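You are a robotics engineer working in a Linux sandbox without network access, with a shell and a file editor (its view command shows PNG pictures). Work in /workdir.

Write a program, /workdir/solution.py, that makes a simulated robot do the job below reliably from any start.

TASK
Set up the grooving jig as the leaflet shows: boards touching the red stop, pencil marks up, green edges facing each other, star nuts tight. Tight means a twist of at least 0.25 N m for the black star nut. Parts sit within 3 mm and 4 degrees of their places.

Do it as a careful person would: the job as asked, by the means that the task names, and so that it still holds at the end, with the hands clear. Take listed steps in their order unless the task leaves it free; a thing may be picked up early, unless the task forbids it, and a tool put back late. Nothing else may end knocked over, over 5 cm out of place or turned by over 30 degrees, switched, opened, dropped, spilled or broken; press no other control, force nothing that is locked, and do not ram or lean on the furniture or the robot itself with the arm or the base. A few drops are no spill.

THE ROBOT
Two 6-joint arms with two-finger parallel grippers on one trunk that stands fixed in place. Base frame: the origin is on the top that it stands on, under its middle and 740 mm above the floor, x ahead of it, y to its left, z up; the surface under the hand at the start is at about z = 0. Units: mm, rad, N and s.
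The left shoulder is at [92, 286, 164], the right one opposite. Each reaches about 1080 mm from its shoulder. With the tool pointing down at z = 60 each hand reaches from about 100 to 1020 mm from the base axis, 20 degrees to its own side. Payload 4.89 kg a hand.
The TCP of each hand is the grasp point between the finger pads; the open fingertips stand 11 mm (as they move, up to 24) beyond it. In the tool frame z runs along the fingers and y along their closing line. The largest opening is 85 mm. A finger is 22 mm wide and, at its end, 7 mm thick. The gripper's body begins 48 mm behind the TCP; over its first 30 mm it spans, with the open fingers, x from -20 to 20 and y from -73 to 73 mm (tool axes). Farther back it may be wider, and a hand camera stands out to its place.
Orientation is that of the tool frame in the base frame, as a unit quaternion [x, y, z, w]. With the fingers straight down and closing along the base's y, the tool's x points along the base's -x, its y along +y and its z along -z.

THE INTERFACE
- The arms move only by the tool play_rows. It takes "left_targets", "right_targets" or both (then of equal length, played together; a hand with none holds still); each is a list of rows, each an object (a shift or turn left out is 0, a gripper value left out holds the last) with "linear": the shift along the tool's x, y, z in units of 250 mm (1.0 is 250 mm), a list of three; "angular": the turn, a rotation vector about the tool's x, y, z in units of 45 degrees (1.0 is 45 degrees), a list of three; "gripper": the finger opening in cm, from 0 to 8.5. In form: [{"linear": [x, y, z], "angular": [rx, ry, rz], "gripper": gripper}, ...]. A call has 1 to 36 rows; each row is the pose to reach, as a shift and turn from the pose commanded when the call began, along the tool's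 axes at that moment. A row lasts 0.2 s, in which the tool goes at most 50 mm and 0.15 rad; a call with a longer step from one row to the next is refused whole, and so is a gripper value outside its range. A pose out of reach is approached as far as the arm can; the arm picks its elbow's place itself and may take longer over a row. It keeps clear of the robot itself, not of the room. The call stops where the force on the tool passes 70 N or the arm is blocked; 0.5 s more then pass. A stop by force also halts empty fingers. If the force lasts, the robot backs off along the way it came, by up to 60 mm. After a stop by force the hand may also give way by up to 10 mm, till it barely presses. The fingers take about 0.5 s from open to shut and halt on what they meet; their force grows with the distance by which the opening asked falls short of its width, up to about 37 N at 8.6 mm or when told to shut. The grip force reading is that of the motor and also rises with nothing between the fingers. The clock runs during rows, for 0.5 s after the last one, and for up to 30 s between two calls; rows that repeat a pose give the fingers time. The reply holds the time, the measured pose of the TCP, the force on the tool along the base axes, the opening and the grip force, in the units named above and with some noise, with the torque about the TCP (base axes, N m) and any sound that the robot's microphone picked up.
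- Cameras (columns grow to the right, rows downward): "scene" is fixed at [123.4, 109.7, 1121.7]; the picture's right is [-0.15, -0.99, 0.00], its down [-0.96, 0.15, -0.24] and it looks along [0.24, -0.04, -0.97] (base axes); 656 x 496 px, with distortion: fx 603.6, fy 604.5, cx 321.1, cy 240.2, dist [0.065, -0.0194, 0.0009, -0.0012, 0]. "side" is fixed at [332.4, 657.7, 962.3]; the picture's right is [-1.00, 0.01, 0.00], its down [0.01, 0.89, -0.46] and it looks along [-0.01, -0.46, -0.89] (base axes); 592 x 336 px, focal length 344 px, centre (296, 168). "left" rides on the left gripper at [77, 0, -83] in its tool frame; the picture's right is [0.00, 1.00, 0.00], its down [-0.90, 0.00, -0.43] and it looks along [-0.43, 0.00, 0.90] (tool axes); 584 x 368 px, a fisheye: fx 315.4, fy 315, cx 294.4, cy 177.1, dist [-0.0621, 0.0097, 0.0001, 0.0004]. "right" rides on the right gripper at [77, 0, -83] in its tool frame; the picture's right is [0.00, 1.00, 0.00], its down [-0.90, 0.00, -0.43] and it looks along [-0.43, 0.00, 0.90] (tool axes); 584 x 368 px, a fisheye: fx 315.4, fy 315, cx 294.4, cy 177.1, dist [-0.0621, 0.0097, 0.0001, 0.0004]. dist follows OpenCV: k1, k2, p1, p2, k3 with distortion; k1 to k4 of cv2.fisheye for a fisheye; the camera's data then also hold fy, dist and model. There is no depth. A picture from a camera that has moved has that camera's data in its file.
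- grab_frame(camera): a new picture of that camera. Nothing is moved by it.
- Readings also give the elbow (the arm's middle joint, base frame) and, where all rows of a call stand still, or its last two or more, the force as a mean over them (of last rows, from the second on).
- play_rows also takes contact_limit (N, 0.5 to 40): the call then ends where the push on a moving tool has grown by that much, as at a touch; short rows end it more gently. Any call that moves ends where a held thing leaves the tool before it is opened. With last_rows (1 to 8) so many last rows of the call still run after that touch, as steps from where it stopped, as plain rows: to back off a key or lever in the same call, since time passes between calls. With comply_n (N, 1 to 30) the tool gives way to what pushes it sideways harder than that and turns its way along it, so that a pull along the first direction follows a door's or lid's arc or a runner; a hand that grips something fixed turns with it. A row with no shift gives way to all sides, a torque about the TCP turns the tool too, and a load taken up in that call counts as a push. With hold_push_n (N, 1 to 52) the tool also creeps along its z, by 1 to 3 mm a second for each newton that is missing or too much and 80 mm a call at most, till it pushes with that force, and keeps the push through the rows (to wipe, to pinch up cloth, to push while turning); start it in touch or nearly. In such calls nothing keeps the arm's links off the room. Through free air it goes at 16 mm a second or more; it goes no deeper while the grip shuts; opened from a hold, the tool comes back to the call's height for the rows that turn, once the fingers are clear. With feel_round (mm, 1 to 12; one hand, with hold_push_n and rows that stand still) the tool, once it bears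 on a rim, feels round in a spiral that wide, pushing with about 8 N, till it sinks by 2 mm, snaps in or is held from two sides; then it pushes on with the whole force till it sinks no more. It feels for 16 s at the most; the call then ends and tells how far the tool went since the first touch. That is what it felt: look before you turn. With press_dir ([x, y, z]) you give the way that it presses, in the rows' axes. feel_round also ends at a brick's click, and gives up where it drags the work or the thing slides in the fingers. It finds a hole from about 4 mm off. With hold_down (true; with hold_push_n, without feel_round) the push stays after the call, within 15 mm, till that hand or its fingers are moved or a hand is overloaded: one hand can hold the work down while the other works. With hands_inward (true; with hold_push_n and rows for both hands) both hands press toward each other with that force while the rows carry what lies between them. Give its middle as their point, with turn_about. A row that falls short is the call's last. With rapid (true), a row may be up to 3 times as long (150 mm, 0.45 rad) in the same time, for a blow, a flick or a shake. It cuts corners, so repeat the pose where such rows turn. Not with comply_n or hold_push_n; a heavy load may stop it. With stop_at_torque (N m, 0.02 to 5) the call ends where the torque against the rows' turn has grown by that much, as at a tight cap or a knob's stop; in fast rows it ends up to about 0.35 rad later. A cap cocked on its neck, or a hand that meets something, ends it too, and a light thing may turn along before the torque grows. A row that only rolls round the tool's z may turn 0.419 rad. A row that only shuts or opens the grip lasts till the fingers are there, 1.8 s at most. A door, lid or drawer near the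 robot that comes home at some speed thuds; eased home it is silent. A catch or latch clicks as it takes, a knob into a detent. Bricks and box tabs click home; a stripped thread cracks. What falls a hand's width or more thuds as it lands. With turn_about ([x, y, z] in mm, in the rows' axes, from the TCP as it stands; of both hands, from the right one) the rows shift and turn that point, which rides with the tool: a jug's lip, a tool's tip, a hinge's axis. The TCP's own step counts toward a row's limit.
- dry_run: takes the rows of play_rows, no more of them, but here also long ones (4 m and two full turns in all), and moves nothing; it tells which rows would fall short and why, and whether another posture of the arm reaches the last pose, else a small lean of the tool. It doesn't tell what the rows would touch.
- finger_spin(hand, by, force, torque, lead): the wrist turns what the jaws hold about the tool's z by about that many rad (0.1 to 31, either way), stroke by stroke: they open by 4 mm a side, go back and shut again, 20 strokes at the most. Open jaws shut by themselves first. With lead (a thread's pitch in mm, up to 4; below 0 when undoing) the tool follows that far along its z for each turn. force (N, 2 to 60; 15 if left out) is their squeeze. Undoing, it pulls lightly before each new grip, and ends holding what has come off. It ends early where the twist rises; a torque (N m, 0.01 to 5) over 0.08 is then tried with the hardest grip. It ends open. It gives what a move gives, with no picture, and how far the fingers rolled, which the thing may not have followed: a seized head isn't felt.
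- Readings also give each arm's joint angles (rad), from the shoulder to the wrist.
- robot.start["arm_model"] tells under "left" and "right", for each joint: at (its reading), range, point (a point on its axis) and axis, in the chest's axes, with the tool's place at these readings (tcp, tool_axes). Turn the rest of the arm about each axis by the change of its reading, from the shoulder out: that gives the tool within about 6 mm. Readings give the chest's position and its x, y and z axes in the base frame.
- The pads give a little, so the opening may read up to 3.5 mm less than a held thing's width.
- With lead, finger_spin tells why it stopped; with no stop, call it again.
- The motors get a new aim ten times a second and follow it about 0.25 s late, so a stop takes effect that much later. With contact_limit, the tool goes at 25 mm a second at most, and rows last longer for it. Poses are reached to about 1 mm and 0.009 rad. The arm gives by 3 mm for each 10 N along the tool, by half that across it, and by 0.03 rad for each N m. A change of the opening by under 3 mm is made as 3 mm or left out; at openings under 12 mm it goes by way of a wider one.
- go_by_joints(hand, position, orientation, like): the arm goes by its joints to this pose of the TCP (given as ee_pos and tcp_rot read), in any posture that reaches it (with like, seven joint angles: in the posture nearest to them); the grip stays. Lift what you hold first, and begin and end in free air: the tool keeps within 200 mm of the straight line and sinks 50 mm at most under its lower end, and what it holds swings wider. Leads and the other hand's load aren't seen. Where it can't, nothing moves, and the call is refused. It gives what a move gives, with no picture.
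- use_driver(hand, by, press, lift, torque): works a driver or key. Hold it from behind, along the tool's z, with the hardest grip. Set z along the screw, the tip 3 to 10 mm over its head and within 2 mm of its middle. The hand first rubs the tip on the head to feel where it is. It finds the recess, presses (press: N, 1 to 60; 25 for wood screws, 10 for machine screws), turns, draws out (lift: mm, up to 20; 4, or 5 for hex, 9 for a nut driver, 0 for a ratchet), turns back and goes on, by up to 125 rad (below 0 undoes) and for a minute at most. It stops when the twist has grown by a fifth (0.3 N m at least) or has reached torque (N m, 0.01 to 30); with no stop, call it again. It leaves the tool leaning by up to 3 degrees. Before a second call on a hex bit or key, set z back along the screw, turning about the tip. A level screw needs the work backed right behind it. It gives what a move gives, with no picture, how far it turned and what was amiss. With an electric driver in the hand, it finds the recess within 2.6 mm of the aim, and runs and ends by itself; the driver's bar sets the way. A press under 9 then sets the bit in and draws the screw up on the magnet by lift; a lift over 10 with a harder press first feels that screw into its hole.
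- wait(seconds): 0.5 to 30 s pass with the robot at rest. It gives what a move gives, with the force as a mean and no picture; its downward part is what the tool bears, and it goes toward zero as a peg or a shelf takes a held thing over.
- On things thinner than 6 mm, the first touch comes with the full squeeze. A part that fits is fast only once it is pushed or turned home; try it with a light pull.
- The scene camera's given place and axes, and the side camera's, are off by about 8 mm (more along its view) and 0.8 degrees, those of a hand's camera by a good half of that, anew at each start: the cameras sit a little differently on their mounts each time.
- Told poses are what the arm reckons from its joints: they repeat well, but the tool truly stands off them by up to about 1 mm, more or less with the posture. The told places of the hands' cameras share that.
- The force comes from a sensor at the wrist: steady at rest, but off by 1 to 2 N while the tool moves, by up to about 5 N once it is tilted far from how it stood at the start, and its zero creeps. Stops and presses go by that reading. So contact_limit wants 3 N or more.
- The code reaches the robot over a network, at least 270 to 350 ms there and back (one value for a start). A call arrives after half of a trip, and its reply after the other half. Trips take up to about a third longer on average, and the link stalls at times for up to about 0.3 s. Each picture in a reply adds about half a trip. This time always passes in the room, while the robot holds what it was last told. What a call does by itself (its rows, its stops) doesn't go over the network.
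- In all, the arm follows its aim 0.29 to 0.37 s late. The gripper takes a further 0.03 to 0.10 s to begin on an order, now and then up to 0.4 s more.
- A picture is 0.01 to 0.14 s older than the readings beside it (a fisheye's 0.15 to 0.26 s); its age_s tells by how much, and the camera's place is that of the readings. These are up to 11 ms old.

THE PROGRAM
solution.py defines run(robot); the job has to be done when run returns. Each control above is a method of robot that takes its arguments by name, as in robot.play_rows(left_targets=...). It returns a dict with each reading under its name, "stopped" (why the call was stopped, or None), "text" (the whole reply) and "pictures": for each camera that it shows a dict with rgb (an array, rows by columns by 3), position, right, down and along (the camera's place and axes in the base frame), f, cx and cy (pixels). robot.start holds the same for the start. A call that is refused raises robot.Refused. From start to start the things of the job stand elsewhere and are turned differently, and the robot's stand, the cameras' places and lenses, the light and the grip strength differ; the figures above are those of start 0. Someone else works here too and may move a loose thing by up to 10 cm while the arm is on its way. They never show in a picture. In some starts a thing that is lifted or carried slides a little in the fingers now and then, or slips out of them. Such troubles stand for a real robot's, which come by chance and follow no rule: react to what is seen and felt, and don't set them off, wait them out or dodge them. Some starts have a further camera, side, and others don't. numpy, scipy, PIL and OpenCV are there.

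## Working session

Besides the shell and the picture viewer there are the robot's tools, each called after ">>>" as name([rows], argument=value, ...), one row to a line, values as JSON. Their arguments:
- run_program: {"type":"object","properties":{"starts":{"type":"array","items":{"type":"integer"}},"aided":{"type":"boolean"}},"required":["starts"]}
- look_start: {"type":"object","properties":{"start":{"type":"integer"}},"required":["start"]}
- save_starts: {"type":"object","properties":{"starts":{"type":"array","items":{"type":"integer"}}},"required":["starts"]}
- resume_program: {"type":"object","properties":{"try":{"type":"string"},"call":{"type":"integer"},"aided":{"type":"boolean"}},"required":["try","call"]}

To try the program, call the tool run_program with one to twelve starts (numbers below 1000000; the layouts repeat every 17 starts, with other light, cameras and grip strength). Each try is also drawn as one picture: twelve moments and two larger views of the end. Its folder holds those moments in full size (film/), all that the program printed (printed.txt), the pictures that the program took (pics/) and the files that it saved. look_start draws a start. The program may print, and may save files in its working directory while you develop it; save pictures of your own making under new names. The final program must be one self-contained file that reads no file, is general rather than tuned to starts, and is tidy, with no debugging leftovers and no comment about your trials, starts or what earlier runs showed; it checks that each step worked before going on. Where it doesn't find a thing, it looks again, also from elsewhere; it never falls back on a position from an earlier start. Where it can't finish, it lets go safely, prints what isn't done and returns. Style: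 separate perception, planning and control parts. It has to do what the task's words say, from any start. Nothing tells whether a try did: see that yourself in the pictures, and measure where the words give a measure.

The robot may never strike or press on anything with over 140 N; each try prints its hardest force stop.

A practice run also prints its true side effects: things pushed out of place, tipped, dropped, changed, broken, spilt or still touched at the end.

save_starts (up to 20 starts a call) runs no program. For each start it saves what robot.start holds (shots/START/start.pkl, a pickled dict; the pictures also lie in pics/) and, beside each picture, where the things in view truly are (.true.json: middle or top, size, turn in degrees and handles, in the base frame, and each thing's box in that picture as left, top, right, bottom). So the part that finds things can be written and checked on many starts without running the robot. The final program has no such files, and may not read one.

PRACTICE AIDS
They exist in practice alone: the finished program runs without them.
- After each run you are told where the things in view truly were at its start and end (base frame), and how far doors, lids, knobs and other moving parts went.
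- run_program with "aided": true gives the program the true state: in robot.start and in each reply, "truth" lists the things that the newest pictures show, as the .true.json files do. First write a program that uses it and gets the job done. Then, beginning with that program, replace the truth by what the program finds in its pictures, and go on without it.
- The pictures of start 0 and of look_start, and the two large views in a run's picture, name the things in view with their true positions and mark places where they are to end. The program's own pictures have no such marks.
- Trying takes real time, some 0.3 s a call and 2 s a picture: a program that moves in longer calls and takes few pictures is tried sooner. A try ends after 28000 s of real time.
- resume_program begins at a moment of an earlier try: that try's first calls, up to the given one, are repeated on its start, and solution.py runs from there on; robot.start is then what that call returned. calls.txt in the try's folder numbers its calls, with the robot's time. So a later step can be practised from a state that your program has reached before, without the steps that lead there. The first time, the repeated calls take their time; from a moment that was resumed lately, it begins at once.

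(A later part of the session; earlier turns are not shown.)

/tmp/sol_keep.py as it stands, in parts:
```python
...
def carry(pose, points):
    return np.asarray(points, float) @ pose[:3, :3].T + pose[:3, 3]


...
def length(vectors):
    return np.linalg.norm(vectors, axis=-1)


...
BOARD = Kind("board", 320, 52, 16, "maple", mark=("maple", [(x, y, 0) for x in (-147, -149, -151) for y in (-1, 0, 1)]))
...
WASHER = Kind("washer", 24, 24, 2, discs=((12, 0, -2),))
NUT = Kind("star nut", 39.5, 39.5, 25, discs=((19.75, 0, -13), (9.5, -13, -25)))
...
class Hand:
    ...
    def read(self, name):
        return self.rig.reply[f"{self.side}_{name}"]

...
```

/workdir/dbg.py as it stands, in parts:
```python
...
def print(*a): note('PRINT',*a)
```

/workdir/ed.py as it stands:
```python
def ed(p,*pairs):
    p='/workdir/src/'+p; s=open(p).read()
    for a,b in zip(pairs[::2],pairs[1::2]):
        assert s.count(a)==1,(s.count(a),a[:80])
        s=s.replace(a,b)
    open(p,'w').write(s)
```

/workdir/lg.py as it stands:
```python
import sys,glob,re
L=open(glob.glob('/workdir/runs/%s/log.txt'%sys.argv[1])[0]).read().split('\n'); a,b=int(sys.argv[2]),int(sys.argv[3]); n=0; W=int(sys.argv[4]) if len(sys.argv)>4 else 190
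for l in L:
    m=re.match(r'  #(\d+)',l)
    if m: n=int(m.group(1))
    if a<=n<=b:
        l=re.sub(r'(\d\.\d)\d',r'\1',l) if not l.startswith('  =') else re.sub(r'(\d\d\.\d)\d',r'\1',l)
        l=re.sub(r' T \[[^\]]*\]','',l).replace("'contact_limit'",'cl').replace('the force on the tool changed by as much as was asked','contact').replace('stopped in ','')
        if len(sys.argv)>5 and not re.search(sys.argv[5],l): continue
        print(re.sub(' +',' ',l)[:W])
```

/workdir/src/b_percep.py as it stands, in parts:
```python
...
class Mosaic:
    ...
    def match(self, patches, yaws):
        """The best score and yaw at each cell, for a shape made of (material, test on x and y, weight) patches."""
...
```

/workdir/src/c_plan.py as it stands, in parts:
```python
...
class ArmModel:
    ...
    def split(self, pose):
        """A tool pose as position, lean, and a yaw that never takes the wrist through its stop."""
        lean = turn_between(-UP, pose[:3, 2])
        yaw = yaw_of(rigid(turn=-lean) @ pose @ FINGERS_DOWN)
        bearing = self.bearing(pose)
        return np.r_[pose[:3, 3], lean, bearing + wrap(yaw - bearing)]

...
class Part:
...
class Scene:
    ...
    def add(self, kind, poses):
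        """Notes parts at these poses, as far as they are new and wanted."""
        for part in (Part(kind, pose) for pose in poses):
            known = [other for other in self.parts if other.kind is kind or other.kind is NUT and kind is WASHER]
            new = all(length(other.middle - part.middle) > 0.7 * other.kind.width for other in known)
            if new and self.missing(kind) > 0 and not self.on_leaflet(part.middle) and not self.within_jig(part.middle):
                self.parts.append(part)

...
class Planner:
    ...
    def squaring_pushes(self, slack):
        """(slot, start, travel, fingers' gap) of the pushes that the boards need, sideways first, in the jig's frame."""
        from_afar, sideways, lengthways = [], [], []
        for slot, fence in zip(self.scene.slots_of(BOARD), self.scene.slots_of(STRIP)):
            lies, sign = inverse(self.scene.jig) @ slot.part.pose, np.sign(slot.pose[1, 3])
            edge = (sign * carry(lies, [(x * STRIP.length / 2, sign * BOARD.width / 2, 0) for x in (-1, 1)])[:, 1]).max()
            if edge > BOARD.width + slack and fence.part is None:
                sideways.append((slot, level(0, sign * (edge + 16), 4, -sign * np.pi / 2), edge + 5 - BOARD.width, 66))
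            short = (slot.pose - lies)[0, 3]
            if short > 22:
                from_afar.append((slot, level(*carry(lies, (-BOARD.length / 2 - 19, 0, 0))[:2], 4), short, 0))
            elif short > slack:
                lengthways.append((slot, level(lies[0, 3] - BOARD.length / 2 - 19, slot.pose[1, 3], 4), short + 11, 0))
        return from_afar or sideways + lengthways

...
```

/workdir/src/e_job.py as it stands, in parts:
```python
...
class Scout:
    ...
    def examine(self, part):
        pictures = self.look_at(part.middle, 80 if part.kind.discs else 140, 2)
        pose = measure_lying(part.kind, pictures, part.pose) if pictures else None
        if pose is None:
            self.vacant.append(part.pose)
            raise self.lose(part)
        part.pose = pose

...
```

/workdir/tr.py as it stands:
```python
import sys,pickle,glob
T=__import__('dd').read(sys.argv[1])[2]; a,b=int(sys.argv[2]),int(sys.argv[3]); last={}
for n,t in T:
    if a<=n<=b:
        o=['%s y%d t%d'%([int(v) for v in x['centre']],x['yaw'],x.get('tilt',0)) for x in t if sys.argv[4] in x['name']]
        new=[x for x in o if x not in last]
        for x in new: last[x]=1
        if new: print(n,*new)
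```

```bash
cd /workdir && python3 - <<'E'
from ed import ed
ed('c_plan.py',"edge + 5 - BOARD.width, 66","edge + 5.5 - BOARD.width, 66")
E
python3 lg.py 027_start138 332 345 220 | cut -c1-240 | head -50; grep -n "def straight_holds" -A30 src/c_plan.py; grep -n "def measure_again" -A22 src/b_q_round.py
```

```text
 #332 look right pic116 <349.9 -19.4 205.0 y-179.8 t147.5>
 = fit_jig <-0.18 0.07 0.09 y-0.11 t0.01>
 = measure_placed guide rail, pic116, <329.8 -82.2 46.3 y-179.9 t0.01>, () -> <330.2 -82.1 45.8 y-179.7 t0.01> 0.0s
INSPECT board<0.1 26.6 16.1 y0.1 t0.2> board<0.3 -25.7 16.0 y0.0 t0.0> strip<-0.0 71.3 16.0 y0.0 t0.0> strip<0.0 -71.3 16.0 y0.0 t0.0> rail<62.5 0.0 28.0 y-90.0 t0.0> rail<-62.5 -0.4 27.5 y90.1 t0.0> unseen 0
> examine washer<495.5 2.1 18.5 y-99.5 t1.3>
 #333 t722.7 r 10r <495.5 1.9 97.1 y153.0 t179.7> F [ 1. -0.3 0.1] gap 85.0 0.1 
 #334 look right pic117 <495.5 1.9 97.1 y153.0 t179.7>
 #335 t725.5 r 7r <495.8 2.0 96.8 y-116.9 t179.8> F [ 0.3 -0.9 0.6] gap 85.3 0.0 
 #336 look right pic118 <495.8 2.0 96.8 y-116.9 t179.8>
 = measure_lying washer, (pic117, pic118), <495.5 2.10 18.5 y-99.5 t1.39> -> <494.9 1.70 20.3 y147.9 t0.00> 0.3s
> take Grip(left washer<494.9 1.7 20.3 y147.9 t0.0> hold<0.0 0.0 19.2 y-120.0 t180.0> o42)
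 #337 t731.3 r 20r <300.2 -720.0 399.9 y134.2 t179.8> F [ 0.4 -0.8 0.9] gap 85.3 0.0 
 #338 t737.7 l 27r <494.9 1.7 112.5 y27.9 t179.7> F [ 0.2 -0.7 0. ] gap 42.1 0.2 
 #339 look left pic119 <494.9 1.7 112.5 y27.9 t179.7>
 = refit_round washer, (pic119), <494.9 1.70 20.3 y147.9 t0.00>, ndarray, (2, 2, 0.50, 0.01, 0.01, 0.01) -> (<495.0 3.25 20.5 y147.9 t0.09>, 1.20) 0.1s
 = measure_again washer, pic119, <494.9 1.70 20.3 y147.9 t0.00> -> <495.0 3.25 20.5 y147.9 t0.09> 0.1s
 #340 t739.6 l 2r <495.5 3.4 68.4 y28.0 t179.6> F [ 0.4 -0.8 -0.2] gap 42.1 0.0 
 #341 look left pic120 <495.5 3.4 68.4 y28.0 t179.6>
 = refit_round washer, (pic120), <495.0 3.25 20.5 y147.9 t0.09>, ndarray, (2, 2, 0.50, 0.01, 0.01, 0.01) -> (<495.2 3.40 20.4 y147.9 t0.19>, 1.18) 0.1s
 = measure_again washer, pic120, <495.0 3.25 20.5 y147.9 t0.09> -> <495.2 3.40 20.4 y147.9 t0.19> 0.1s
 #342 t743.0 l 9r {cl: 4.0} <495.9 3.3 40.3 y28.0 t179.6> F [-0.1 -0.9 0. ] gap 42.1 0.0 
 #343 t744.5 l 2r <495.7 3.2 41.4 y27.9 t179.6> F [ 0.2 -1.1 2.4] gap 14.0 0.1 
 #344 t746.1 l 2r <495.5 3.5 40.2 y27.9 t179.6> F [ 0.6 -0.8 -0.3] gap 42.1 0.0 
! Setback in take the fingers did not get hold of the washer
PRINT washer 1: the fingers did not get hold of the washer
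> recover 
 #345 t748.2 l 6r <495.5 3.4 130.0 y27.9 t179.6> F [ 0.3 -0.9 -0.8] gap 42.1 0.1 
390:def straight_holds(kind):
391-    """Holds along a round part's axis; a nut is best taken between its lobes."""
392-    for depth, yaw in itertools.product((13, 10) if kind is NUT else (4.5,), ROUND_YAWS):
393-        yield hold_with_tips_at(kind, tool_pose((0, 0, -depth), yaw))
394-
395-
396-def level_diameters(part):
397-    """The yaws at which level fingers close along a diameter of a round part."""
398-    axis = part.pose[:3, 2]
399-    if abs(axis[2]) > (0.97 if part.kind is NUT else 0.995):
400-        return yaw_of(part.pose) + ROUND_YAWS[:12 if part.kind is NUT else None]
401-    return np.arctan2(axis[1], axis[0]) + np.array([0, np.pi])
402-
403-
404-def rim_holds(part):
405-    """Holds on a round part's rim with the fingers level, those first that lie nearest to its axis."""
406-    seats = ((0, 6.5), (4, 5), (-4, 5), (7, 3), (-7, 3)) if part.kind is NUT else ((0, 4), (5, 3), (-5, 3), (8.5, 3), (-8.5, 3))
407-    pitches = np.radians((0, 12, -12, 24, -24, 35, -35, 45, -45, 55, -55))
408-    holds = []
409-    for yaw, pitch, (aside, beyond) in itertools.product(level_diameters(part), pitches, seats):
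410-        tips = tool_pose(part.middle, yaw, pitch) @ rigid((aside, 0, beyond))
411-        holds.append(hold_with_tips_at(part.kind, inverse(part.pose) @ tips))
412-    return sorted(holds, key=lambda hold: round(slant_of(hold) / 0.1))
413-
414-
415-def pinch_holds(part):
416-    """Upright fingertips ride up over a washer that lies flat; their corners take it, once they have felt their way down."""
417-    leans = np.radians((-40, -30, -50, 30, -22, 22))
418-    for aside, lean, yaw in itertools.product((0, 2, -2), leans, level_diameters(part)):
419-        corner = tool_pose(part.middle + PINCH_START * UP + aside * heading(yaw), yaw, lean)
420-        yield hold_with_tips_at(WASHER, inverse(part.pose) @ corner @ level(x=-np.sign(lean) * FINGER_HALF))
235:def measure_again(kind, picture, guess):
236-    """The pose of a part that was measured a moment ago, or None if it isn't there any more."""
237-    if kind.discs:
238-        pose, score = refit_round(kind, [picture], guess, np.eye(3), (2, 2, 0.5, 0.01, 0.01, 0.01))
239-    else:
240-        pose, score = fit_flat(kind, [picture], guess, (3, 3, 1e-3, 1e-5, 1e-5, 0.02), (8, 4, 2.5, 2.5))
241-    return pose if shows(kind, score, 0.12) else None
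242-
243-
244-def measure_held(kind, picture, guess):
245-    """The pose of the part between the fingers, or None if it doesn't show."""
246-    if kind.discs:
247-        pose, score = refit_round(kind, [picture], guess, picture.tool[:3, :3], (2.5, 0.4, 1.5, 0.15, 0.02, 0.15))
248-    else:
249-        pose, score = fit_held_flat(kind, picture, guess)
250-    return pose if shows(kind, score, 0.15) else None
251-
252-
253-def measure_placed(kind, picture, guess, covers):
254-    """The pose of a flat part in the jig, under the parts in `covers`, or None if it doesn't show."""
255-    for flush in (True, False) if kind is STRIP else (False,):
256-        pose, share = fit_flat(kind, [picture], guess, (3, 3, 1, 0.003, 0.01, 0.01), (5, 2.5, 2.5), covers, flush)
257-        if share > 0.7:
```

```bash
cd /workdir && cat > t_wz.py <<'E'
import re,glob,numpy as np
R=[]
for d in sorted(glob.glob('runs/02[05-7]_start*')+glob.glob('runs/019*')):
    try: L=open(d+'/log.txt').read().split('\n')
    except Exception: continue
    cur=None
    for l in L:
        m=re.match(r'> take Grip\((\w+) washer<(\S+) (\S+) (\S+) y(\S+) t(\S+)> hold<(\S+) (\S+) (\S+) y(\S+) t(\S+)>',l)
        if m: cur=[d[5:],float(m.group(4)),float(m.group(6)),float(m.group(11))]
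        elif cur and l.startswith('< take'): R.append(cur+['ok']); cur=None
        elif cur and l.startswith('! Setback'): R.append(cur+[l[10:70]]); cur=None
on=[r for r in R if 16.5<r[1]<22 and r[2]<6]
print(len(R),len(on),np.percentile([r[1] for r in on],[0,5,25,50,75,95,100]))
for r in on:
    if r[4]!='ok' or abs(r[1]-19)>0.9: print(r)
E
python3 t_wz.py; grep -n "def measure_lying" -A22 src/b_q_round.py
```

```text
144 138 [19.04   19.237  19.535  19.78   20.0075 20.3345 20.47  ]
['019_start84', 20.36, 0.0, 180.0, 'in take the fingers did not get hold of the washer']
['019_start84', 20.09, 0.0, 180.0, 'ok']
['019_start84', 20.18, 0.0, 180.0, 'ok']
['019_start85', 20.0, 0.0, 180.0, 'ok']
['019_start86', 20.14, 0.0, 180.0, 'ok']
['019_start91', 20.04, 0.0, 180.0, 'ok']
['019_start93', 19.94, 0.0, 180.0, 'ok']
['019_start93', 20.09, 0.0, 180.0, 'ok']
['019_start93', 19.92, 0.0, 180.0, 'ok']
['019_start94', 19.91, 0.0, 180.0, 'ok']
['020_start100', 20.17, 0.0, 180.0, 'ok']
['020_start100', 20.37, 0.0, 180.0, 'ok']
['020_start100', 19.91, 0.0, 180.0, 'ok']
['020_start87', 20.06, 0.0, 140.0, 'ok']
['020_start87', 20.21, 0.0, 180.0, 'ok']
['020_start87', 20.41, 0.0, 180.0, 'ok']
['020_start87', 20.47, 0.0, 180.0, 'ok']
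['020_start88', 19.55, 0.0, 180.0, 'in take the fingers did not get hold of the washer']
['020_start92', 19.95, 0.0, 180.0, 'ok']
['020_start95', 20.08, 0.0, 180.0, 'ok']
['020_start95', 19.97, 0.0, 180.0, 'ok']
['020_start95', 20.01, 0.0, 180.0, 'ok']
['020_start97', 19.8, 0.0, 180.0, 'in take the arm did not get there']
['020_start97', 19.22, 0.0, 180.0, 'in take the washer has slipped']
['020_start97', 20.1, 0.0, 180.0, 'ok']
['020_start98', 19.37, 0.0, 180.0, 'in take the fingers did not get hold of the washer']
['025_start120', 19.94, 0.0, 180.0, 'ok']
['025_start121', 19.93, 0.0, 180.0, 'ok']
['025_start129', 20.14, 0.0, 180.0, 'ok']
['025_start130', 20.46, 0.0, 180.0, 'ok']
['025_start130', 20.07, 0.0, 180.0, 'ok']
['025_start130', 19.91, 0.0, 180.0, 'ok']
['025_start132', 20.28, 0.0, 180.0, 'ok']
['025_start133', 20.16, 0.0, 180.0, 'ok']
['026_start122', 19.95, 0.0, 180.0, 'ok']
['026_start123', 20.02, 0.0, 180.0, 'ok']
['026_start124', 19.91, 0.0, 180.0, 'ok']
['026_start125', 20.28, 0.0, 180.0, 'ok']
['026_start125', 20.24, 0.0, 180.0, 'ok']
['026_start125', 20.25, 0.0, 180.0, 'ok']
['026_start126', 20.4, 0.0, 180.0, 'ok']
['026_start127', 20.16, 0.0, 180.0, 'ok']
['026_start127', 20.25, 0.0, 180.0, 'ok']
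['026_start136', 20.01, 0.0, 180.0, 'ok']
['027_start131', 20.09, 0.0, 180.0, 'ok']
['027_start134', 19.94, 0.0, 180.0, 'ok']
['027_start135', 20.33, 0.0, 180.0, 'ok']
['027_start137', 20.22, 0.0, 180.0, 'ok']
['027_start137', 20.07, 0.0, 180.0, 'ok']
['027_start138', 20.37, 0.0, 180.0, 'in take the fingers did not get hold of the washer']
['027_start138', 20.05, 0.0, 180.0, 'ok']
['027_start139', 20.1, 0.0, 180.0, 'ok']
227:def measure_lying(kind, pictures, guess):
228-    """The pose of a part near `guess`, from close views of it, or None if it isn't there."""
229-    pose, score = fit_round(kind, pictures, carry(guess, kind.middle)) if kind.discs else fit_lying(kind, pictures, guess)
230-    if kind.discs and tilt_of(pose) < (0.06 if kind is NUT else 0.1):
231-        pose = leant(pose, UP)
232-    return right_way_round(kind, pictures, pose) if shows(kind, score) else None
233-
234-
235-def measure_again(kind, picture, guess):
236-    """The pose of a part that was measured a moment ago, or None if it isn't there any more."""
237-    if kind.discs:
238-        pose, score = refit_round(kind, [picture], guess, np.eye(3), (2, 2, 0.5, 0.01, 0.01, 0.01))
239-    else:
240-        pose, score = fit_flat(kind, [picture], guess, (3, 3, 1e-3, 1e-5, 1e-5, 0.02), (8, 4, 2.5, 2.5))
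241-    return pose if shows(kind, score, 0.12) else None
242-
243-
244-def measure_held(kind, picture, guess):
245-    """The pose of the part between the fingers, or None if it doesn't show."""
246-    if kind.discs:
247-        pose, score = refit_round(kind, [picture], guess, picture.tool[:3, :3], (2.5, 0.4, 1.5, 0.15, 0.02, 0.15))
248-    else:
249-        pose, score = fit_held_flat(kind, picture, guess)
```

```bash
cd /workdir && python3 lg.py 027_start135 496 520 200 | cut -c1-200 | head -40; python3 tr.py 027_start135 1 520 nut | cut -c1-200 | tail -20
```

```text
 #496 t1505.6 r 14r <560.0 -130.9 149.9 y-89.8 t179.8> F [-0.1 -0.4 -0.4] gap 84.8 0.0 
 #497 look right pic171 <560.0 -130.9 149.9 y-89.8 t179.8>
 = find_round star nut, (pic170, pic171), 10, 18 -> ((<388.9 -65.6 24.6 y74.4 t16.6>, 0.23), (<462.3 56.6 27.7 y39.4 t69.0>, 0.48), (<462.1 -91.1 17.1 y81.4 t77.7>, 0.36), (<548.9 -199.3 19.4 y-70.9 t
 = find_round star nut, (pic170, pic171), 10, 36 -> ((<413.1 -85.6 47.1 y-48.0 t21.5>, 0.14), (<465.5 40.2 44.8 y-144.6 t65.1>, 0.53), (<413.1 -130.3 48.9 y-112.8 t25.3>, 0.15), (<545.5 -201.2 38.1 y-
 = find_round star nut, (pic170, pic171), 10, 54 -> ((<425.3 -95.8 65.9 y120.2 t4.06>, 0.18), (<421.7 -132.7 61.3 y-43.5 t18.1>, 0.18), (<455.0 71.5 54.6 y-105.0 t59.2>, 0.60), (<466.2 30.9 52.6 y-50.
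 #498 t1529.7 r 14r <419.5 -130.5 149.7 y-179.8 t179.6> F [ 0.5 -0.7 -0.5] gap 84.8 0.1 
 #499 look right pic172 <419.5 -130.5 149.7 y-179.8 t179.6>
 #500 t1532.7 r 7r <419.8 -130.4 149.6 y-90.0 t180.0> F [-0.6 -0.7 -0.3] gap 84.8 0.0 
 #501 look right pic173 <419.8 -130.4 149.6 y-90.0 t180.0>
 = find_round star nut, (pic172, pic173), 10, 18 -> ((<228.2 -61.4 42.3 y54.5 t9.11>, 0.67), (<455.9 -123.8 19.1 y-87.7 t39.0>, 0.40), (<257.9 -123.9 35.9 y62.8 t5.75>, 0.09), (<457.3 26.1 18.1 y167.0
 = find_round star nut, (pic172, pic173), 10, 36 -> ((<234.5 -66.0 48.7 y55.2 t5.76>, 0.73), (<401.2 51.5 66.0 y114.3 t1.15>, 0.77), (<412.3 -75.5 38.8 y-98.6 t131.6>, 0.06), (<399.2 -122.1 49.5 y175.
> regrip star nut<234.5 -66.0 48.7 y55.2 t5.7>, (<401.6 -82.8 73.0 y89.9 t0.0>, <401.6 -82.8 73.0 y119.9 t0.0>, <401.6 -82.8 73.0 y149.9 t0.0>, <401.6 -82.8 73.0 y179.9 t0.0>, <401.6 -82.8 73.0 y-150.
< regrip (Grip(right star nut<234.5 -66.0 48.7 y55.2 t5.7> hold<2.6 7.8 12.3 y-120.0 t174.2> o58), <316.0 -288.0 25.0 y-15.2 t0.0>)
> examine star nut<234.5 -66.0 48.7 y55.2 t5.7>
 #502 t1553.0 r 14r <233.4 -66.5 122.1 y179.8 t179.8> F [ 0.3 -0.5 -0.1] gap 84.8 0.0 
 #503 look right pic174 <233.4 -66.5 122.1 y179.8 t179.8>
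 #504 t1556.0 r 7r <233.5 -66.4 122.0 y-89.8 t179.8> F [ 0. -0.7 -0.4] gap 84.8 0.1 
 #505 look right pic175 <233.5 -66.4 122.0 y-89.8 t179.8>
 = measure_lying star nut, (pic174, pic175), <234.5 -66.0 48.7 y55.2 t5.76> -> None 0.8s
! Setback in examine the star nut is not where it was
PRINT star nut 4: the star nut is not where it was
> recover 
 #506 t1558.8 r 2r <233.3 -66.7 130.1 y-89.8 t179.8> F [-0.6 -0.7 -0.9] gap 84.8 0.0 
 #507 t1561.8 r 10r <233.7 -66.2 210.3 y-148.4 t179.8> F [-0.6 -0.7 -0.8] gap 84.8 0.1 
 #508 look right pic176 <233.7 -66.2 210.3 y-148.4 t179.8>
 #509 t1564.8 r 7r <233.8 -66.1 210.1 y-58.5 t179.8> F [ 0. -0.4 -0.8] gap 84.8 0.1 
 #510 look right pic177 <233.8 -66.1 210.1 y-58.5 t179.8>
 #511 t1568.6 r 11r <234.4 -65.6 210.1 y121.4 t179.7> F [-0.3 -0.4 -0.4] gap 84.8 0.1 
 #512 look right pic178 <234.4 -65.6 210.1 y121.4 t179.7>
 #513 t1572.9 r 13r <259.8 -420.0 370.0 y179.9 t154.9> F [-1.6 0. 0. ] gap 84.8 0.1 
 #514 look right pic179 <259.8 -420.0 370.0 y179.9 t154.9>
 #515 t1576.6 r 10r <339.5 -90.2 369.4 y179.9 t154.4> F [-0.6 -0.5 0.1] gap 84.8 0.1 
 #516 look right pic180 <339.5 -90.2 369.4 y179.9 t154.4>
 #517 t1579.8 r 8r <470.6 -299.8 369.7 y179.9 t154.4> F [-1.1 0.6 -0.1] gap 84.8 0.0 
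 #518 look right pic181 <470.6 -299.8 369.7 y179.9 t154.4>
 #519 t1584.0 r 13r <300.3 -719.6 399.2 y134.3 t179.8> F [-0.3 -0.2 -0.6] gap 84.8 0.0 
 #520 t1587.3 l 11r <259.7 419.9 369.8 y179.9 t154.4> F [ 0.1 -0.2 -1.7] gap 84.8 0.1 
434 [401, 42, 63] y61 t0
435 [401, 42, 60] y-4 t0
436 [401, 42, 60] y-6 t0
453 [178, -352, 13] y32 t1
454 [178, -352, 88] y32 t1
456 [335, -351, 89] y-107 t16
457 [348, -348, 87] y-90 t1
459 [348, -350, 42] y-90 t1
460 [349, -350, 13] y-90 t1
461 [348, -350, 13] y-90 t0
473 [348, -350, 88] y-90 t0
475 [258, -84, 88] y-30 t2
476 [258, -84, 89] y-30 t2
477 [259, -84, 71] y-30 t0
483 [259, -82, 71] y-30 t0
484 [259, -83, 67] y-30 t0
485 [259, -83, 64] y129 t0
486 [259, -83, 61] y-51 t0
487 [259, -83, 60] y172 t0
488 [259, -83, 60] y173 t0
```

```bash
cd /workdir && grep -n "star nut" runs/027_start135/log.txt | grep "find_round\|STOCK\|measure_lying" | cut -c1-900 | grep -o "^[0-9]*: *= [a-z_]* star nut, ([^)]*)\|<5[0-9][0-9]\.[0-9]* -[12][0-9][0-9]\.[0-9]* [^>]*>, [0-9.]*\|-> <5[^>]*>" | head -60; grep STOCK runs/027_start135/log.txt | cut -c1-900
```

```text
59:  = find_round star nut, (pic0, pic1, pic2, pic3, pic4, pic5, pic6, pic7, pic8, pic9)
<516.06 -204.67 32.41 y-5.06 t1.95>, 0.96
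60:  = find_round star nut, (pic0, pic1, pic2, pic3, pic4, pic5, pic6, pic7, pic8, pic9)
<511.55 -202.51 41.26 y112.10 t25.45>, 1.10
61:  = find_round star nut, (pic0, pic1, pic2, pic3, pic4, pic5, pic6, pic7, pic8, pic9)
<511.19 -202.57 45.69 y-4.20 t10.45>, 1.03
708:  = measure_lying star nut, (pic133, pic134)
-> <516.01 -204.18 33.95 y-5.96 t0.00>
755:  = measure_lying star nut, (pic142, pic143)
-> <501.94 225.94 25.33 y161.65 t0.00>
813:  = measure_lying star nut, (pic153, pic154)
846:  = measure_lying star nut, (pic159, pic160)
903:  = find_round star nut, (pic170, pic171)
<548.97 -199.35 19.44 y-70.91 t50.62>, 0.31
<545.26 -189.83 26.10 y62.78 t33.87>, 0.38
<539.11 -162.47 19.42 y139.51 t39.42>, 0.36
<580.50 -276.60 29.29 y-91.40 t22.79>, 0.26
904:  = find_round star nut, (pic170, pic171)
<545.54 -201.29 38.13 y-49.18 t46.64>, 0.32
<569.47 -264.68 44.39 y-17.15 t51.38>, 0.26
<545.38 -187.69 39.77 y128.37 t45.82>, 0.38
<594.32 -283.46 35.02 y-149.37 t20.06>, 0.31
<546.53 -149.36 37.84 y-40.09 t43.81>, 0.36
905:  = find_round star nut, (pic170, pic171)
<575.12 -265.90 64.96 y156.04 t30.49>, 0.31
<560.85 -248.08 77.17 y91.08 t24.39>, 0.26
<592.62 -169.54 69.27 y-49.95 t49.64>, 0.08
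<599.60 -203.48 60.56 y33.99 t14.00>, 0.10
910:  = find_round star nut, (pic172, pic173)
<537.03 -174.63 21.44 y89.43 t1.33>, 0.29
911:  = find_round star nut, (pic172, pic173)
<524.42 -201.56 43.90 y129.70 t27.33>, 0.26
919:  = measure_lying star nut, (pic174, pic175)
946:  = find_round star nut, (pic176, pic177, pic178, pic179, pic180, pic181, pic182, pic183, pic184)
953:  = measure_lying star nut, (pic185, pic186)
STOCK board(394 323 16 y179 t0) board(289 234 16 y176 t0) strip(268 -244 16 y-2 t0) strip(327 415 16 y13 t0)  rail(263 -317 12 y-6 t0)  rail(502 -486 12 y-60 t0) board(497 -30 9 y-91 t0) r nut(502 225 26 y104 t1) r nut(182 -355 30 y-88 t12) r nut(516 -205 32 y-5 t2) asher(498 35 19 y168 t2) asher(497 -52 19 y-57 t2) asher(497 -8 19 y103 t2) asher(496 -96 19 y98 t1)
STOCK board(497 -30 9 y-91 t0) r nut(455 123 25 y121 t1)
```

```bash
cd /workdir && sed -n 1,226p src/b_q_round.py
```

```text
# ---------------------------------------------------------------------------- nuts and washers

def edge_field(rgb, clear):
    """Each edge's direction as a doubled angle, about 1 long on an edge of any contrast."""
    logs = np.log(np.maximum(rgb, 0) + 20)
    logs = cv2.GaussianBlur(logs + 0.7 * (logs - logs.mean(2, keepdims=True)), (0, 0), 0.7)
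    across, down = (cv2.Sobel(logs, cv2.CV_32F, dx, 1 - dx) / 8 for dx in (1, 0))
    field = np.stack([(across ** 2 - down ** 2).mean(2), (2 * across * down).mean(2)], -1)
    power = length(field)
    floor = 4 * np.median(power[clear > 0.5]) + 2e-5 if (clear > 0.5).any() else 1.0
    return field * (clear / (cv2.dilate(power, disc(2)) + floor))[..., None]


def hardware_likeness(rgb, clear):
    """Per pixel, from -1 to 1: how much it looks like black plastic, like brass, and like steel."""
    hue = hue_of(rgb)
    grey = np.exp(-0.5 * (length(hue) / 14) ** 2)
    brass = np.clip((hue[..., 1] - 50) / 20, 0, 1) * (hue[..., 0] < 55)
    dark = np.clip((1.25 - rgb.mean(2) / table_brightness(rgb, clear > 0.5)) / 0.5, 0, 1)
    return ((2 * np.stack([grey * dark, brass, grey], -1) - 1) * clear[..., None]).astype(np.float32)


class Window:
    """A straightened cut-out of a picture round a point, in which many poses can be tried at once."""

    def __init__(self, picture, centre, half):
        self.eye, self.depth = picture.eye, length(centre - picture.eye)
        self.axes = rigid(turn=turn_between(UP, unit(centre - self.eye)))[:3, :3]
        self.cell = self.depth / picture.lens.focal[0]
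        self.middle = int(half / self.cell)
        steps = np.arange(-self.middle, self.middle + 1) * self.cell
        pixels = picture.project(centre + np.stack(np.meshgrid(steps, steps), -1) @ self.axes[:, :2].T)
        rgb, clear = sample(picture.rgb, pixels), sample(picture.clear_to(self.depth + 10), pixels)
        self.edges, self.materials = edge_field(rgb, clear), hardware_likeness(rgb, clear)
        self.blurred = {}

    def pixels(self, poses, points):
        """Where points, given in a thing's frame, show at each of its poses."""
        local = points @ (self.axes.T @ poses[:, :3, :3]).swapaxes(1, 2) + ((poses[:, :3, 3] - self.eye) @ self.axes)[:, None]
        return self.middle + local[..., :2] * (self.depth / self.cell / local[..., 2:])

    def on_edges(self, poses, points, along, blur):
        """How well each of these edge points lies on an edge that runs its way, within `blur` mm."""
        if blur not in self.blurred:
            width = max(blur / self.cell, 0.3)
            self.blurred[blur] = cv2.GaussianBlur(self.edges, (0, 0), width) * np.float32(np.hypot(1, width))
        pixels = self.pixels(poses, points)
        run = self.pixels(poses, points + along) - pixels
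        field, (dx, dy) = sample(self.blurred[blur], pixels), np.moveaxis(run, -1, 0)
        return (field[..., 0] * (dy ** 2 - dx ** 2) - 2 * field[..., 1] * dx * dy) / (length(run) / self.cell + 1e-6)


class Drum:
    """An upright prism in a thing's frame, round or with six lobes."""

    def __init__(self, radius, top, bottom, count, lobe=0.0):
        self.radius, self.top, self.bottom = radius, top, bottom
        angles = np.arange(count) * 2 * np.pi / count
        self.ring = heading(angles) * (radius + lobe * np.cos(6 * angles))[:, None]
        self.along = (np.roll(self.ring, -1, 0) - np.roll(self.ring, 1, 0)) / 2
        self.outward = unit(np.cross(self.along, UP))

    def hides(self, eyes, points):
        hidden = np.zeros((len(eyes), points.shape[-2]), bool)
        for height in (self.top, (self.top + self.bottom) / 2, self.bottom):
            part = (height - points[..., 2]) / (eyes[:, None, 2] - points[..., 2] + 1e-6)
            crossing = points[..., :2] + part[..., None] * (eyes[:, None, :2] - points[..., :2])
            hidden |= (part > 1e-3) & ((crossing ** 2).sum(-1) < self.radius ** 2)
        return hidden

    def edges(self, eyes):
        """Points, their steps along the edge, and their weights for each eye; inner edges count less than the outline."""
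        faces_eye = eyes @ self.outward.T > (self.ring * self.outward).sum(1)
        for height, end_shows in ((self.top, eyes[:, 2] > self.top), (self.bottom, eyes[:, 2] < self.bottom)):
            yield self.ring + height * UP, self.along, np.array([0, 1, 0.5])[faces_eye + 1 * end_shows[:, None]]
        sideways = np.cross(UP, eyes) @ self.ring.T
        heights = np.linspace(self.top, self.bottom, 9)[1::2, None] * UP
        sides = np.concatenate([self.ring[pick(sideways, 1)][:, None] + heights for pick in (np.argmin, np.argmax)], 1)
        yield sides, (self.top - self.bottom) / 4 * UP, 1.0


STAR, HUB, WASHER_RIM = Drum(17.75, -0.3, -12.5, 48, 1.8), Drum(9.5, -12.8, -24.4, 20), Drum(12.0, 0, -2, 32)
WASHER_HOLE = Drum(4.3, 0, -2, 12)
STAR_SPOTS = np.r_[heading(np.arange(12) * np.pi / 6) * 15 - 6.5 * UP, [(0, 0, -2), (0, 0, -11)]]
HUB_SPOTS = np.concatenate([heading(np.arange(6) * np.pi / 3) * 7 - depth * UP for depth in (17, 22.5)])
WASHER_SPOTS = heading(np.arange(12) * np.pi / 6) * 9


def eyes_in(window, poses):
    return ((window.eye - poses[:, :3, 3])[:, None] @ poses[:, :3, :3])[:, 0]


def nut_score(window, poses, blur):
    """About 1 where a nut at this pose explains the picture, about 0 where there is none."""
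    eyes, outline = eyes_in(window, poses), 0.0
    for drum, other in ((STAR, HUB), (HUB, STAR)):
        for points, along, weights in drum.edges(eyes):
            outline = outline + (weights * ~other.hides(eyes, points) * window.on_edges(poses, points, along, blur)).sum(1)
    plastic = sample(window.materials, window.pixels(poses, STAR_SPOTS))[..., 0]
    plastic = np.where(HUB.hides(eyes, STAR_SPOTS), 0.5, plastic).mean(1)
    brass = (sample(window.materials, window.pixels(poses, HUB_SPOTS))[..., 1] * ~STAR.hides(eyes, HUB_SPOTS)).mean(1)
    return outline / 130 + 0.3 * plastic + 0.3 * brass


def washer_score(window, poses, blur):
    """The same for a washer. Seen nearly edge on it would match any straight edge, so that counts for little."""
    eyes = eyes_in(window, poses)
    outline = window.on_edges(poses, WASHER_HOLE.ring, WASHER_HOLE.along, blur).sum(1)
    for points, along, weights in WASHER_RIM.edges(eyes):
        outline = outline + (weights * window.on_edges(poses, points, along, blur)).sum(1)
    steel = sample(window.materials, window.pixels(poses, WASHER_SPOTS))[..., 2].mean(1)
    return outline / 100 * np.clip(unit(eyes)[:, 2] / 0.6, 0, 1) + 0.3 * steel


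def jitter(chance, poses, shift, turn, pivot):
    """The poses, each shifted along the base's axes and turned about its own axes through `pivot`, at random."""
    moved = poses.copy()
    moved[:, :3, :3] = poses[:, :3, :3] @ Rotation.from_rotvec(chance.normal(0, turn, (len(poses), 3))).as_matrix()
    moved[:, :3, 3] += (poses[:, :3, :3] - moved[:, :3, :3]) @ pivot + chance.normal(0, shift, (len(poses), 3))
    return moved


CLIMB_STAGES = [(100, 2.0, 2.0, 0.16), (40, 1.2, 1.2, 0.1), (12, 0.7, 0.7, 0.06), (4, 0.4, 0.35, 0.03), (1, 0.2, 0.15, 0.012)]


def climb(kind, pictures, seeds, doubt):
    """Lets the best seed poses climb the kind's score, less their `doubt`, by random steps that get finer.

    Returns the best pose and its score."""
    windows = [Window(picture, (seeds[:, :3] @ np.r_[kind.middle, 1]).mean(0), 48) for picture in pictures]
    measure = nut_score if kind is NUT else washer_score

    def score(poses, blur):
        return np.mean([measure(window, poses, blur) for window in windows], 0) - doubt(poses)

    chance, poses = np.random.default_rng(0), seeds
    for kept, blur, shift, turn in CLIMB_STAGES:
        poses = poses[np.argsort(-score(poses, blur))[:kept]]
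        count = max(400 // len(poses), 8)
        for _ in range(3):
            tries = jitter(chance, np.repeat(poses, count, 0), shift, turn, kind.middle).reshape(len(poses), count, 4, 4)
            tries[:, 0] = poses
            scores = score(tries.reshape(-1, 4, 4), blur).reshape(len(poses), count)
            poses = tries[np.arange(len(poses)), scores.argmax(1)]
    return poses[0], scores.max()


def fit_round(kind, pictures, near):
    """The pose of the nut or washer that lies within some 10 mm of `near`, in any position, and how well it shows."""
    chance = np.random.default_rng(0)
    tilts = np.r_[abs(chance.normal(0, 12, 1200)), chance.uniform(20, 60, 1600), chance.uniform(60, 180, 1200)]
    tilts = np.radians(tilts if kind is NUT else tilts[:1500])
    ways, spins = chance.uniform(0, 2 * np.pi, (2, len(tilts)))
    seeds = np.tile(np.eye(4), (len(tilts), 1, 1))
    seeds[:, :3, :3] = Rotation.from_euler("ZYZ", np.c_[ways, tilts, spins]).as_matrix()
    seeds[:, :3, 3] = near + chance.normal(0, 4.5, (len(seeds), 3)) - seeds[:, :3, :3] @ kind.middle
    return climb(kind, pictures, seeds, lambda poses: 3 * np.minimum(1 - abs(poses[:, 2, 2]), 0.01))


def refit_round(kind, pictures, guess, axes, spreads):
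    """The same near a known pose; `spreads` tell how far it may shift along and lean toward the given axes."""
    chance, count = np.random.default_rng(0), 1500
    middle, spreads = carry(guess, kind.middle), np.array(spreads, float)
    seeds = np.tile(guess, (count, 1, 1))
    leans = np.cross(guess[:3, 2], chance.normal(0, spreads[3:], (count, 3)) @ axes.T)
    spins = chance.uniform(0, np.pi / 3, (count, 1)) * guess[:3, 2]
    seeds[:, :3, :3] = (Rotation.from_rotvec(leans) * Rotation.from_rotvec(spins)).as_matrix() @ guess[:3, :3]
    seeds[:, :3, 3] = middle + chance.normal(0, spreads[:3], (count, 3)) @ axes.T - seeds[:, :3, :3] @ kind.middle

    def doubt(poses):
        off = np.c_[(poses[:, :3] @ np.r_[kind.middle, 1] - middle) @ axes, (poses[:, :3, 2] - guess[:3, 2]) @ axes]
        return 0.03 * (np.sqrt(1 + (2 * off / spreads) ** 2) - 1).sum(1)

    pose, score = climb(kind, pictures, seeds, doubt)
    return leant(shifted(guess, pose[:3, 3] - guess[:3, 3]), pose[:3, 2]), score


def ring_scores(mosaic, inner, outer, material):
    """At each cell: how well a round thing of this material, its rim between the two radii, shows there."""
    reach = np.arange(-int(outer / mosaic.cell) - 1, int(outer / mosaic.cell) + 2) * mosaic.cell
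    down, across = np.meshgrid(reach, reach, indexing="ij")
    radius, angle = np.hypot(down, across), np.arctan2(down, across)
    band = np.clip(np.minimum(radius - inner, outer - radius) / mosaic.cell + 0.5, 0, 1) * mosaic.cell / (np.pi * (inner + outer))
    face = (radius < inner) & (radius > 5)

    def measure(rgb, seen):
        field = edge_field(rgb, cv2.erode(seen.astype(np.float32), disc(3)))
        rim = sum(cv2.filter2D(field[..., k], -1, band * wave(2 * angle)) for k, wave in enumerate((np.cos, np.sin)))
        return rim + 0.4 * cv2.filter2D(hardware_likeness(rgb, seen)[..., material], -1, face / face.sum())

    return mosaic.blend(measure)


def find_round(kind, pictures, count, height, **region):
    """Up to `count` nuts or washers near `height`: (pose, how well it shows) pairs."""
    mosaic = Mosaic(pictures, height, cell=2 if kind is NUT else 1.5, **region)
    scores = ring_scores(mosaic, 14, 23, 0) if kind is NUT else ring_scores(mosaic, 10, 14, 2)
    found = []
    for cell in mosaic.peaks(scores, 0.2, lambda cell: length(mosaic.points - mosaic.points[cell]) < 0.8 * kind.width, count):
        spot = mosaic.points[cell]
        rim = spot + heading(np.arange(5.0)) * kind.width / 2
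        views = [picture for picture in pictures if picture.sees(rim).sum() > 3 and unit(picture.eye - spot)[2] > 0.55]
        if views:
            found.append(fit_round(kind, sorted(views, key=lambda picture: length(picture.eye - spot))[:3], spot))
    return found


# ---------------------------------------------------------------------------- any part

LEAST_SCORES = {WASHER: 0.68, NUT: 0.68}
LEAST_SHARE = 0.6


def shows(kind, score, lenience=0.0):
    return score > LEAST_SCORES.get(kind, LEAST_SHARE) - lenience


def find_parts(kind, pictures, count, height, **region):
    """The poses of the parts of this kind that show near `height`, the clearest first."""
    found = (find_round if kind.discs else find_flat)(kind, pictures, count, height, **region)
    return [pose for pose, score in sorted(found, key=lambda fit: -fit[1])
            if shows(kind, score, 0.1 * (kind is WASHER and tilt_of(pose) < 0.1))]
```

```bash
cd /workdir && sed -n 120,188p src/a_head.py; sed -n 100,168p src/c_plan.py
```

```text
    tip, half = tip_reach(gap), gap / 2
    blocks = [((-20, -46 - 0.32 * gap, -78), (20, 46 + 0.32 * gap, -48)),
              ((-38, -45, -142), (38, 45, -78))]
    for low, high, width, inner, outer in ((-5.5, 0, FINGER_HALF, 0, 7), (-24, -5.5, FINGER_HALF, 0, 13),
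                                           (-38, -24, FINGER_HALF, 0, 15), (-48 - tip, -38, 20, -2, 33)):
        blocks.append(((-width, half + inner, tip + low), (width, half + outer, tip + high)))
        blocks.append(((-width, -half - outer, tip + low), (width, -half - inner, tip + high)))
    return np.array(blocks, float)


# ---------------------------------------------------------------------------- the kit
# The jig's frame lies on its top, midway between the studs, with x toward the red stop.

JIG_TOP = 18.0
JIG_HALF, JIG_ENDS = (185.0, 105.0), (-179.9, 190.1)
BENCH_HALF, BENCH_BACK = 615.0, 455.0    # from the jig to the bench's ends, and to the wall behind it
STOP_FACE, STOP_BACK, STOP_HALF, STOP_HEIGHT = 160.5, 180.5, 50.0, 14.0
STUD_X, STUD_Y, STUD_RADIUS, STUD_HEIGHT = 62.55, 71.3, 4.0, 37.0
CORNER_SIGNS = np.array([(1, 1, 0), (1, -1, 0), (-1, 1, 0), (-1, -1, 0)], float)
STUDS = CORNER_SIGNS * (STUD_X, STUD_Y, 0)
SCREWS = [(x, y, 0) for x in (-162.1, 172.3) for y in (-88.1, 88.1)]


@dataclass(eq=False)
class Kind:
    """A kind of part. Its frame lies in the middle of its top, with x along it."""
    name: str
    length: float
    width: float
    thickness: float
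    material: str = ""
    hole_offset: float = 0.0
    mark: tuple = ()      # a material, and the spots where it shows only if the part lies the right way round
    discs: tuple = ()     # what a round part is made of: (radius, top, bottom)
    ridges: tuple = ()

    @property
    def block(self):
        return np.array([(-self.length / 2, -self.width / 2, -self.thickness), (self.length / 2, self.width / 2, 0)])

    @property
    def middle(self):
        """The middle of what the fingers hold."""
        return (self.discs[0][2] if self.discs else -self.thickness) / 2 * UP

    def solids(self, pose):
        """The part as (frame, boxes in that frame) pairs."""
        if not self.discs:
            return [(pose, [self.block, *self.ridges])]
        blocks = [((-radius, -0.35 * radius, bottom), (radius, 0.35 * radius, top)) for radius, top, bottom in self.discs]
        return [(pose @ level(yaw=turn * np.pi / 4), blocks) for turn in range(4)]

    def underside(self, pose):
        """The height of the part's lowest point."""
        if not self.discs:
            return carry(pose, list(itertools.product(*self.block.T)))[:, 2].min()
        return pose[2, 3] + min(height * pose[2, 2] - radius * length(pose[2, :2])
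                                for radius, *heights in self.discs for height in heights)


BOARD = Kind("board", 320, 52, 16, "maple", mark=("maple", [(x, y, 0) for x in (-147, -149, -151) for y in (-1, 0, 1)]))
STRIP = Kind("fence strip", 240, 36, 16, "walnut", STUD_X)
RAIL = Kind("guide rail", 192, 40, 12, "beech", STUD_Y, ("green", [(x, -17, 0) for x in range(-90, 91, 10)]))
WASHER = Kind("washer", 24, 24, 2, discs=((12, 0, -2),))
NUT = Kind("star nut", 39.5, 39.5, 25, discs=((19.75, 0, -13), (9.5, -13, -25)))
HARDWARE_BOARD = Kind("hardware board", 400, 52, 9, "plywood",
                      ridges=tuple(((x - 3, -18, 0), (x + 3, 18, 8)) for x in (-66, -22, 22, 66)))
HOLE_RADIUS, GREEN_BAND, PENCIL_SPACING, THREAD_PITCH = 4.5, 6.0, 36.0, 1.25
LEAFLET_WIDTH, LEAFLET_LENGTH, LEAFLET_SLOPE = 420.0, 297.0, np.radians(63)
            rows += [self.join(start + part * change) for part in np.cumsum(weights) / weights.sum()]
        return rows


class Boxes:
    """A set of boxes, made from (frame, blocks in that frame) pairs."""

    def __init__(self, groups):
        groups = [(frame, np.reshape(blocks, (-1, 2, 3))) for frame, blocks in groups]
        self.middles = np.concatenate([carry(frame, blocks.mean(1)) for frame, blocks in groups])
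        self.axes = np.concatenate([np.tile(frame[:3, :3], (len(blocks), 1, 1)) for frame, blocks in groups])
        self.halves = np.concatenate([(blocks[:, 1] - blocks[:, 0]) / 2 for _, blocks in groups])

    def gap_to_balls(self, balls):
        """The least distance to each set of balls."""
        local = np.einsum("bij,nkbi->nkbj", self.axes, balls[:, :, None, :3] - self.middles, optimize=True)
        return (length(np.maximum(abs(local) - self.halves, 0)) - balls[:, :, None, 3]).min((1, 2))

    def gap_to_boxes(self, poses, others):
        """A lower bound on the distance to other boxes, with this set carried to each of the poses."""
        axes = poses[:, None, :3, :3] @ self.axes
        offsets = others.middles - (self.middles @ poses[:, :3, :3].swapaxes(1, 2) + poses[:, None, :3, 3])[:, :, None]
        overlap = abs(np.einsum("nkij,bil->nkbjl", axes, others.axes, optimize=True))
        own = abs(offsets @ axes) - self.halves[:, None] - (overlap * others.halves[:, None]).sum(4)
        theirs = (abs(np.einsum("nkbi,bil->nkbl", offsets, others.axes, optimize=True)) - others.halves
                  - (overlap * self.halves[:, None, :, None]).sum(3))
        return np.maximum(own.max(3), theirs.max(3)).min((1, 2))

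    def gap_to(self, others):
        return self.gap_to_boxes(np.eye(4)[None], others)[0]


@dataclass(eq=False)
class Part:
    kind: Kind
    pose: np.ndarray
    placed: bool = False

    @property
    def middle(self):
        return carry(self.pose, self.kind.middle)


@dataclass(eq=False)
class Slot:
    """A place in the jig, in the jig's frame; the part fits as well at each of the `turns`."""
    kind: Kind
    pose: np.ndarray
    turns: tuple = (0.0,)
    part: Part = None
    checked: bool = False


def leaflet_slots():
    """The places of the parts, in the order in which the leaflet fills them."""
    any_way, stack = tuple(np.arange(12) * np.pi / 6), BOARD.thickness + RAIL.thickness
    return ([Slot(BOARD, level(STOP_FACE - BOARD.length / 2, sign * BOARD.width / 2, BOARD.thickness)) for sign in (1, -1)]
            + [Slot(STRIP, level(0, sign * STUD_Y, STRIP.thickness), (0.0, np.pi)) for sign in (1, -1)]
            + [Slot(RAIL, level(sign * STUD_X, 0, stack, -sign * np.pi / 2)) for sign in (1, -1)]
            + [Slot(WASHER, level(*stud[:2], stack + WASHER.thickness), any_way) for stud in STUDS]
            + [Slot(NUT, level(*stud[:2], stack + WASHER.thickness + NUT.thickness), any_way) for stud in STUDS])


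class Scene:
    """What is known to be on the table."""

    TABLE = ((-2000, -2000, -100), (2000, 2000, 0))
    MAST = [((-150, -52, 0), (75, 52, 150)), ((-60, -45, 0), (45, 45, 1100))]
    OFF_LIMITS = {"left": ((-600, -800, 0), (90, 0, 1100)), "right": ((-600, 0, 0), (90, 800, 1100))}    # beyond the mast
```

```bash
cd /workdir && python3 - <<'E'
from ed import ed
ed('c_plan.py','''        return carry(self.pose, self.kind.middle)


@dataclass(eq=False)
class Slot:''','''        return carry(self.pose, self.kind.middle)

    def is_sight_of(self, other):
        """Whether this is only the other part seen once more; the top of a nut may pass for a washer."""
        off, kind = other.middle - self.middle, other.kind
        alike = kind is self.kind or kind is NUT and self.kind is WASHER
        return alike and length(off) < 0.7 * kind.width and (bool(kind.discs) or abs(off[2]) < 0.7 * kind.thickness)


@dataclass(eq=False)
class Slot:''',
'''            known = [other for other in self.parts if other.kind is kind or other.kind is NUT and kind is WASHER]
            new = all(length(other.middle - part.middle) > 0.7 * other.kind.width for other in known)
''','''            new = not any(part.is_sight_of(other) for other in self.parts)
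''')
ed('e_job.py','''        if pose is None:
            self.vacant.append(part.pose)
''','''        if pose is None or any(Part(part.kind, pose).is_sight_of(other) for other in self.scene.placed):
            self.vacant.append(part.pose)
''')
E
grep -n "examine(" src/*.py; grep -n "def neighbours" -A10 src/c_plan.py; ./build.sh; cat t_reg.py
```

```text
src/e_job.py:131:    def examine(self, part):
src/e_job.py:418:            self.worker.examine(part)
src/e_job.py:432:                self.worker.examine(other)
596:    def neighbours(self, part):
597-        """The loose parts that may hem this one in, nearest first."""
598-        body = Boxes(part.kind.solids(part.pose))
599-        gaps = {other: body.gap_to(Boxes(other.kind.solids(other.pose)))
600-                for kind in (BOARD, STRIP, RAIL, NUT) for other in self.scene.loose(kind) if other is not part}
601-        return sorted((other for other in gaps if gaps[other] < 25), key=gaps.get)
602-
603-    def regrip(self, part, places=()):
604-        """A grip, and a free place on the table from where the part is better to take to `places`; or None."""
605-        grips = list(itertools.islice(self.grips(part, moving_holds(part)), 40))
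606-        for rank in range(3 if part.kind is NUT else 1):
# replays logged fit_held_flat / measure_placed-free calls and compares shares
import glob,re,sys,numpy as np,dd
from solution import *
num=r'(-?\d+\.\d+)'
P=re.compile('<%s %s %s y%s t%s>'%((num,)*5)); K={'board':BOARD,'fence strip':STRIP,'guide rail':RAIL}
for f in sorted(glob.glob('runs/%s/log.txt'%sys.argv[1])):
    pics,T,ex=dd.load(f[:-8]); o=[]
    for l in open(f):
        m=re.match(r'  = (fit_held_flat|fit_lying) (board|fence strip|guide rail), \(?(pic\d+(?:, pic\d+)?)\)?, <',l)
        if not m: continue
        g,w=[np.array(list(map(float,x))) for x in P.findall(l)[:2]]; s0=float(re.search(r'>, (\S+)\)',l.split('->')[1]).group(1))
        ps=[pics[int(n)] for n in re.findall(r'\d+',m.group(3))]; G=level(*g[:3],np.radians(g[3]))
        if g[4]>1.5: continue
        p,s=fit_held_flat(K[m.group(2)],ps[0],G) if 'held' in m.group(1) else fit_lying(K[m.group(2)],ps,G)
        if abs(s-s0)>.05 or length(p[:3,3]-w[:3])>.7: o.append('%s %s %.2f>%.2f d%.1f t%.0f>%.0f'%(m.group(1)[4:8],m.group(3),s0,s,length(p[:3,3]-w[:3]),w[4],np.degrees(tilt_of(p))))
    print(f[5:-8],o,flush=True)
```

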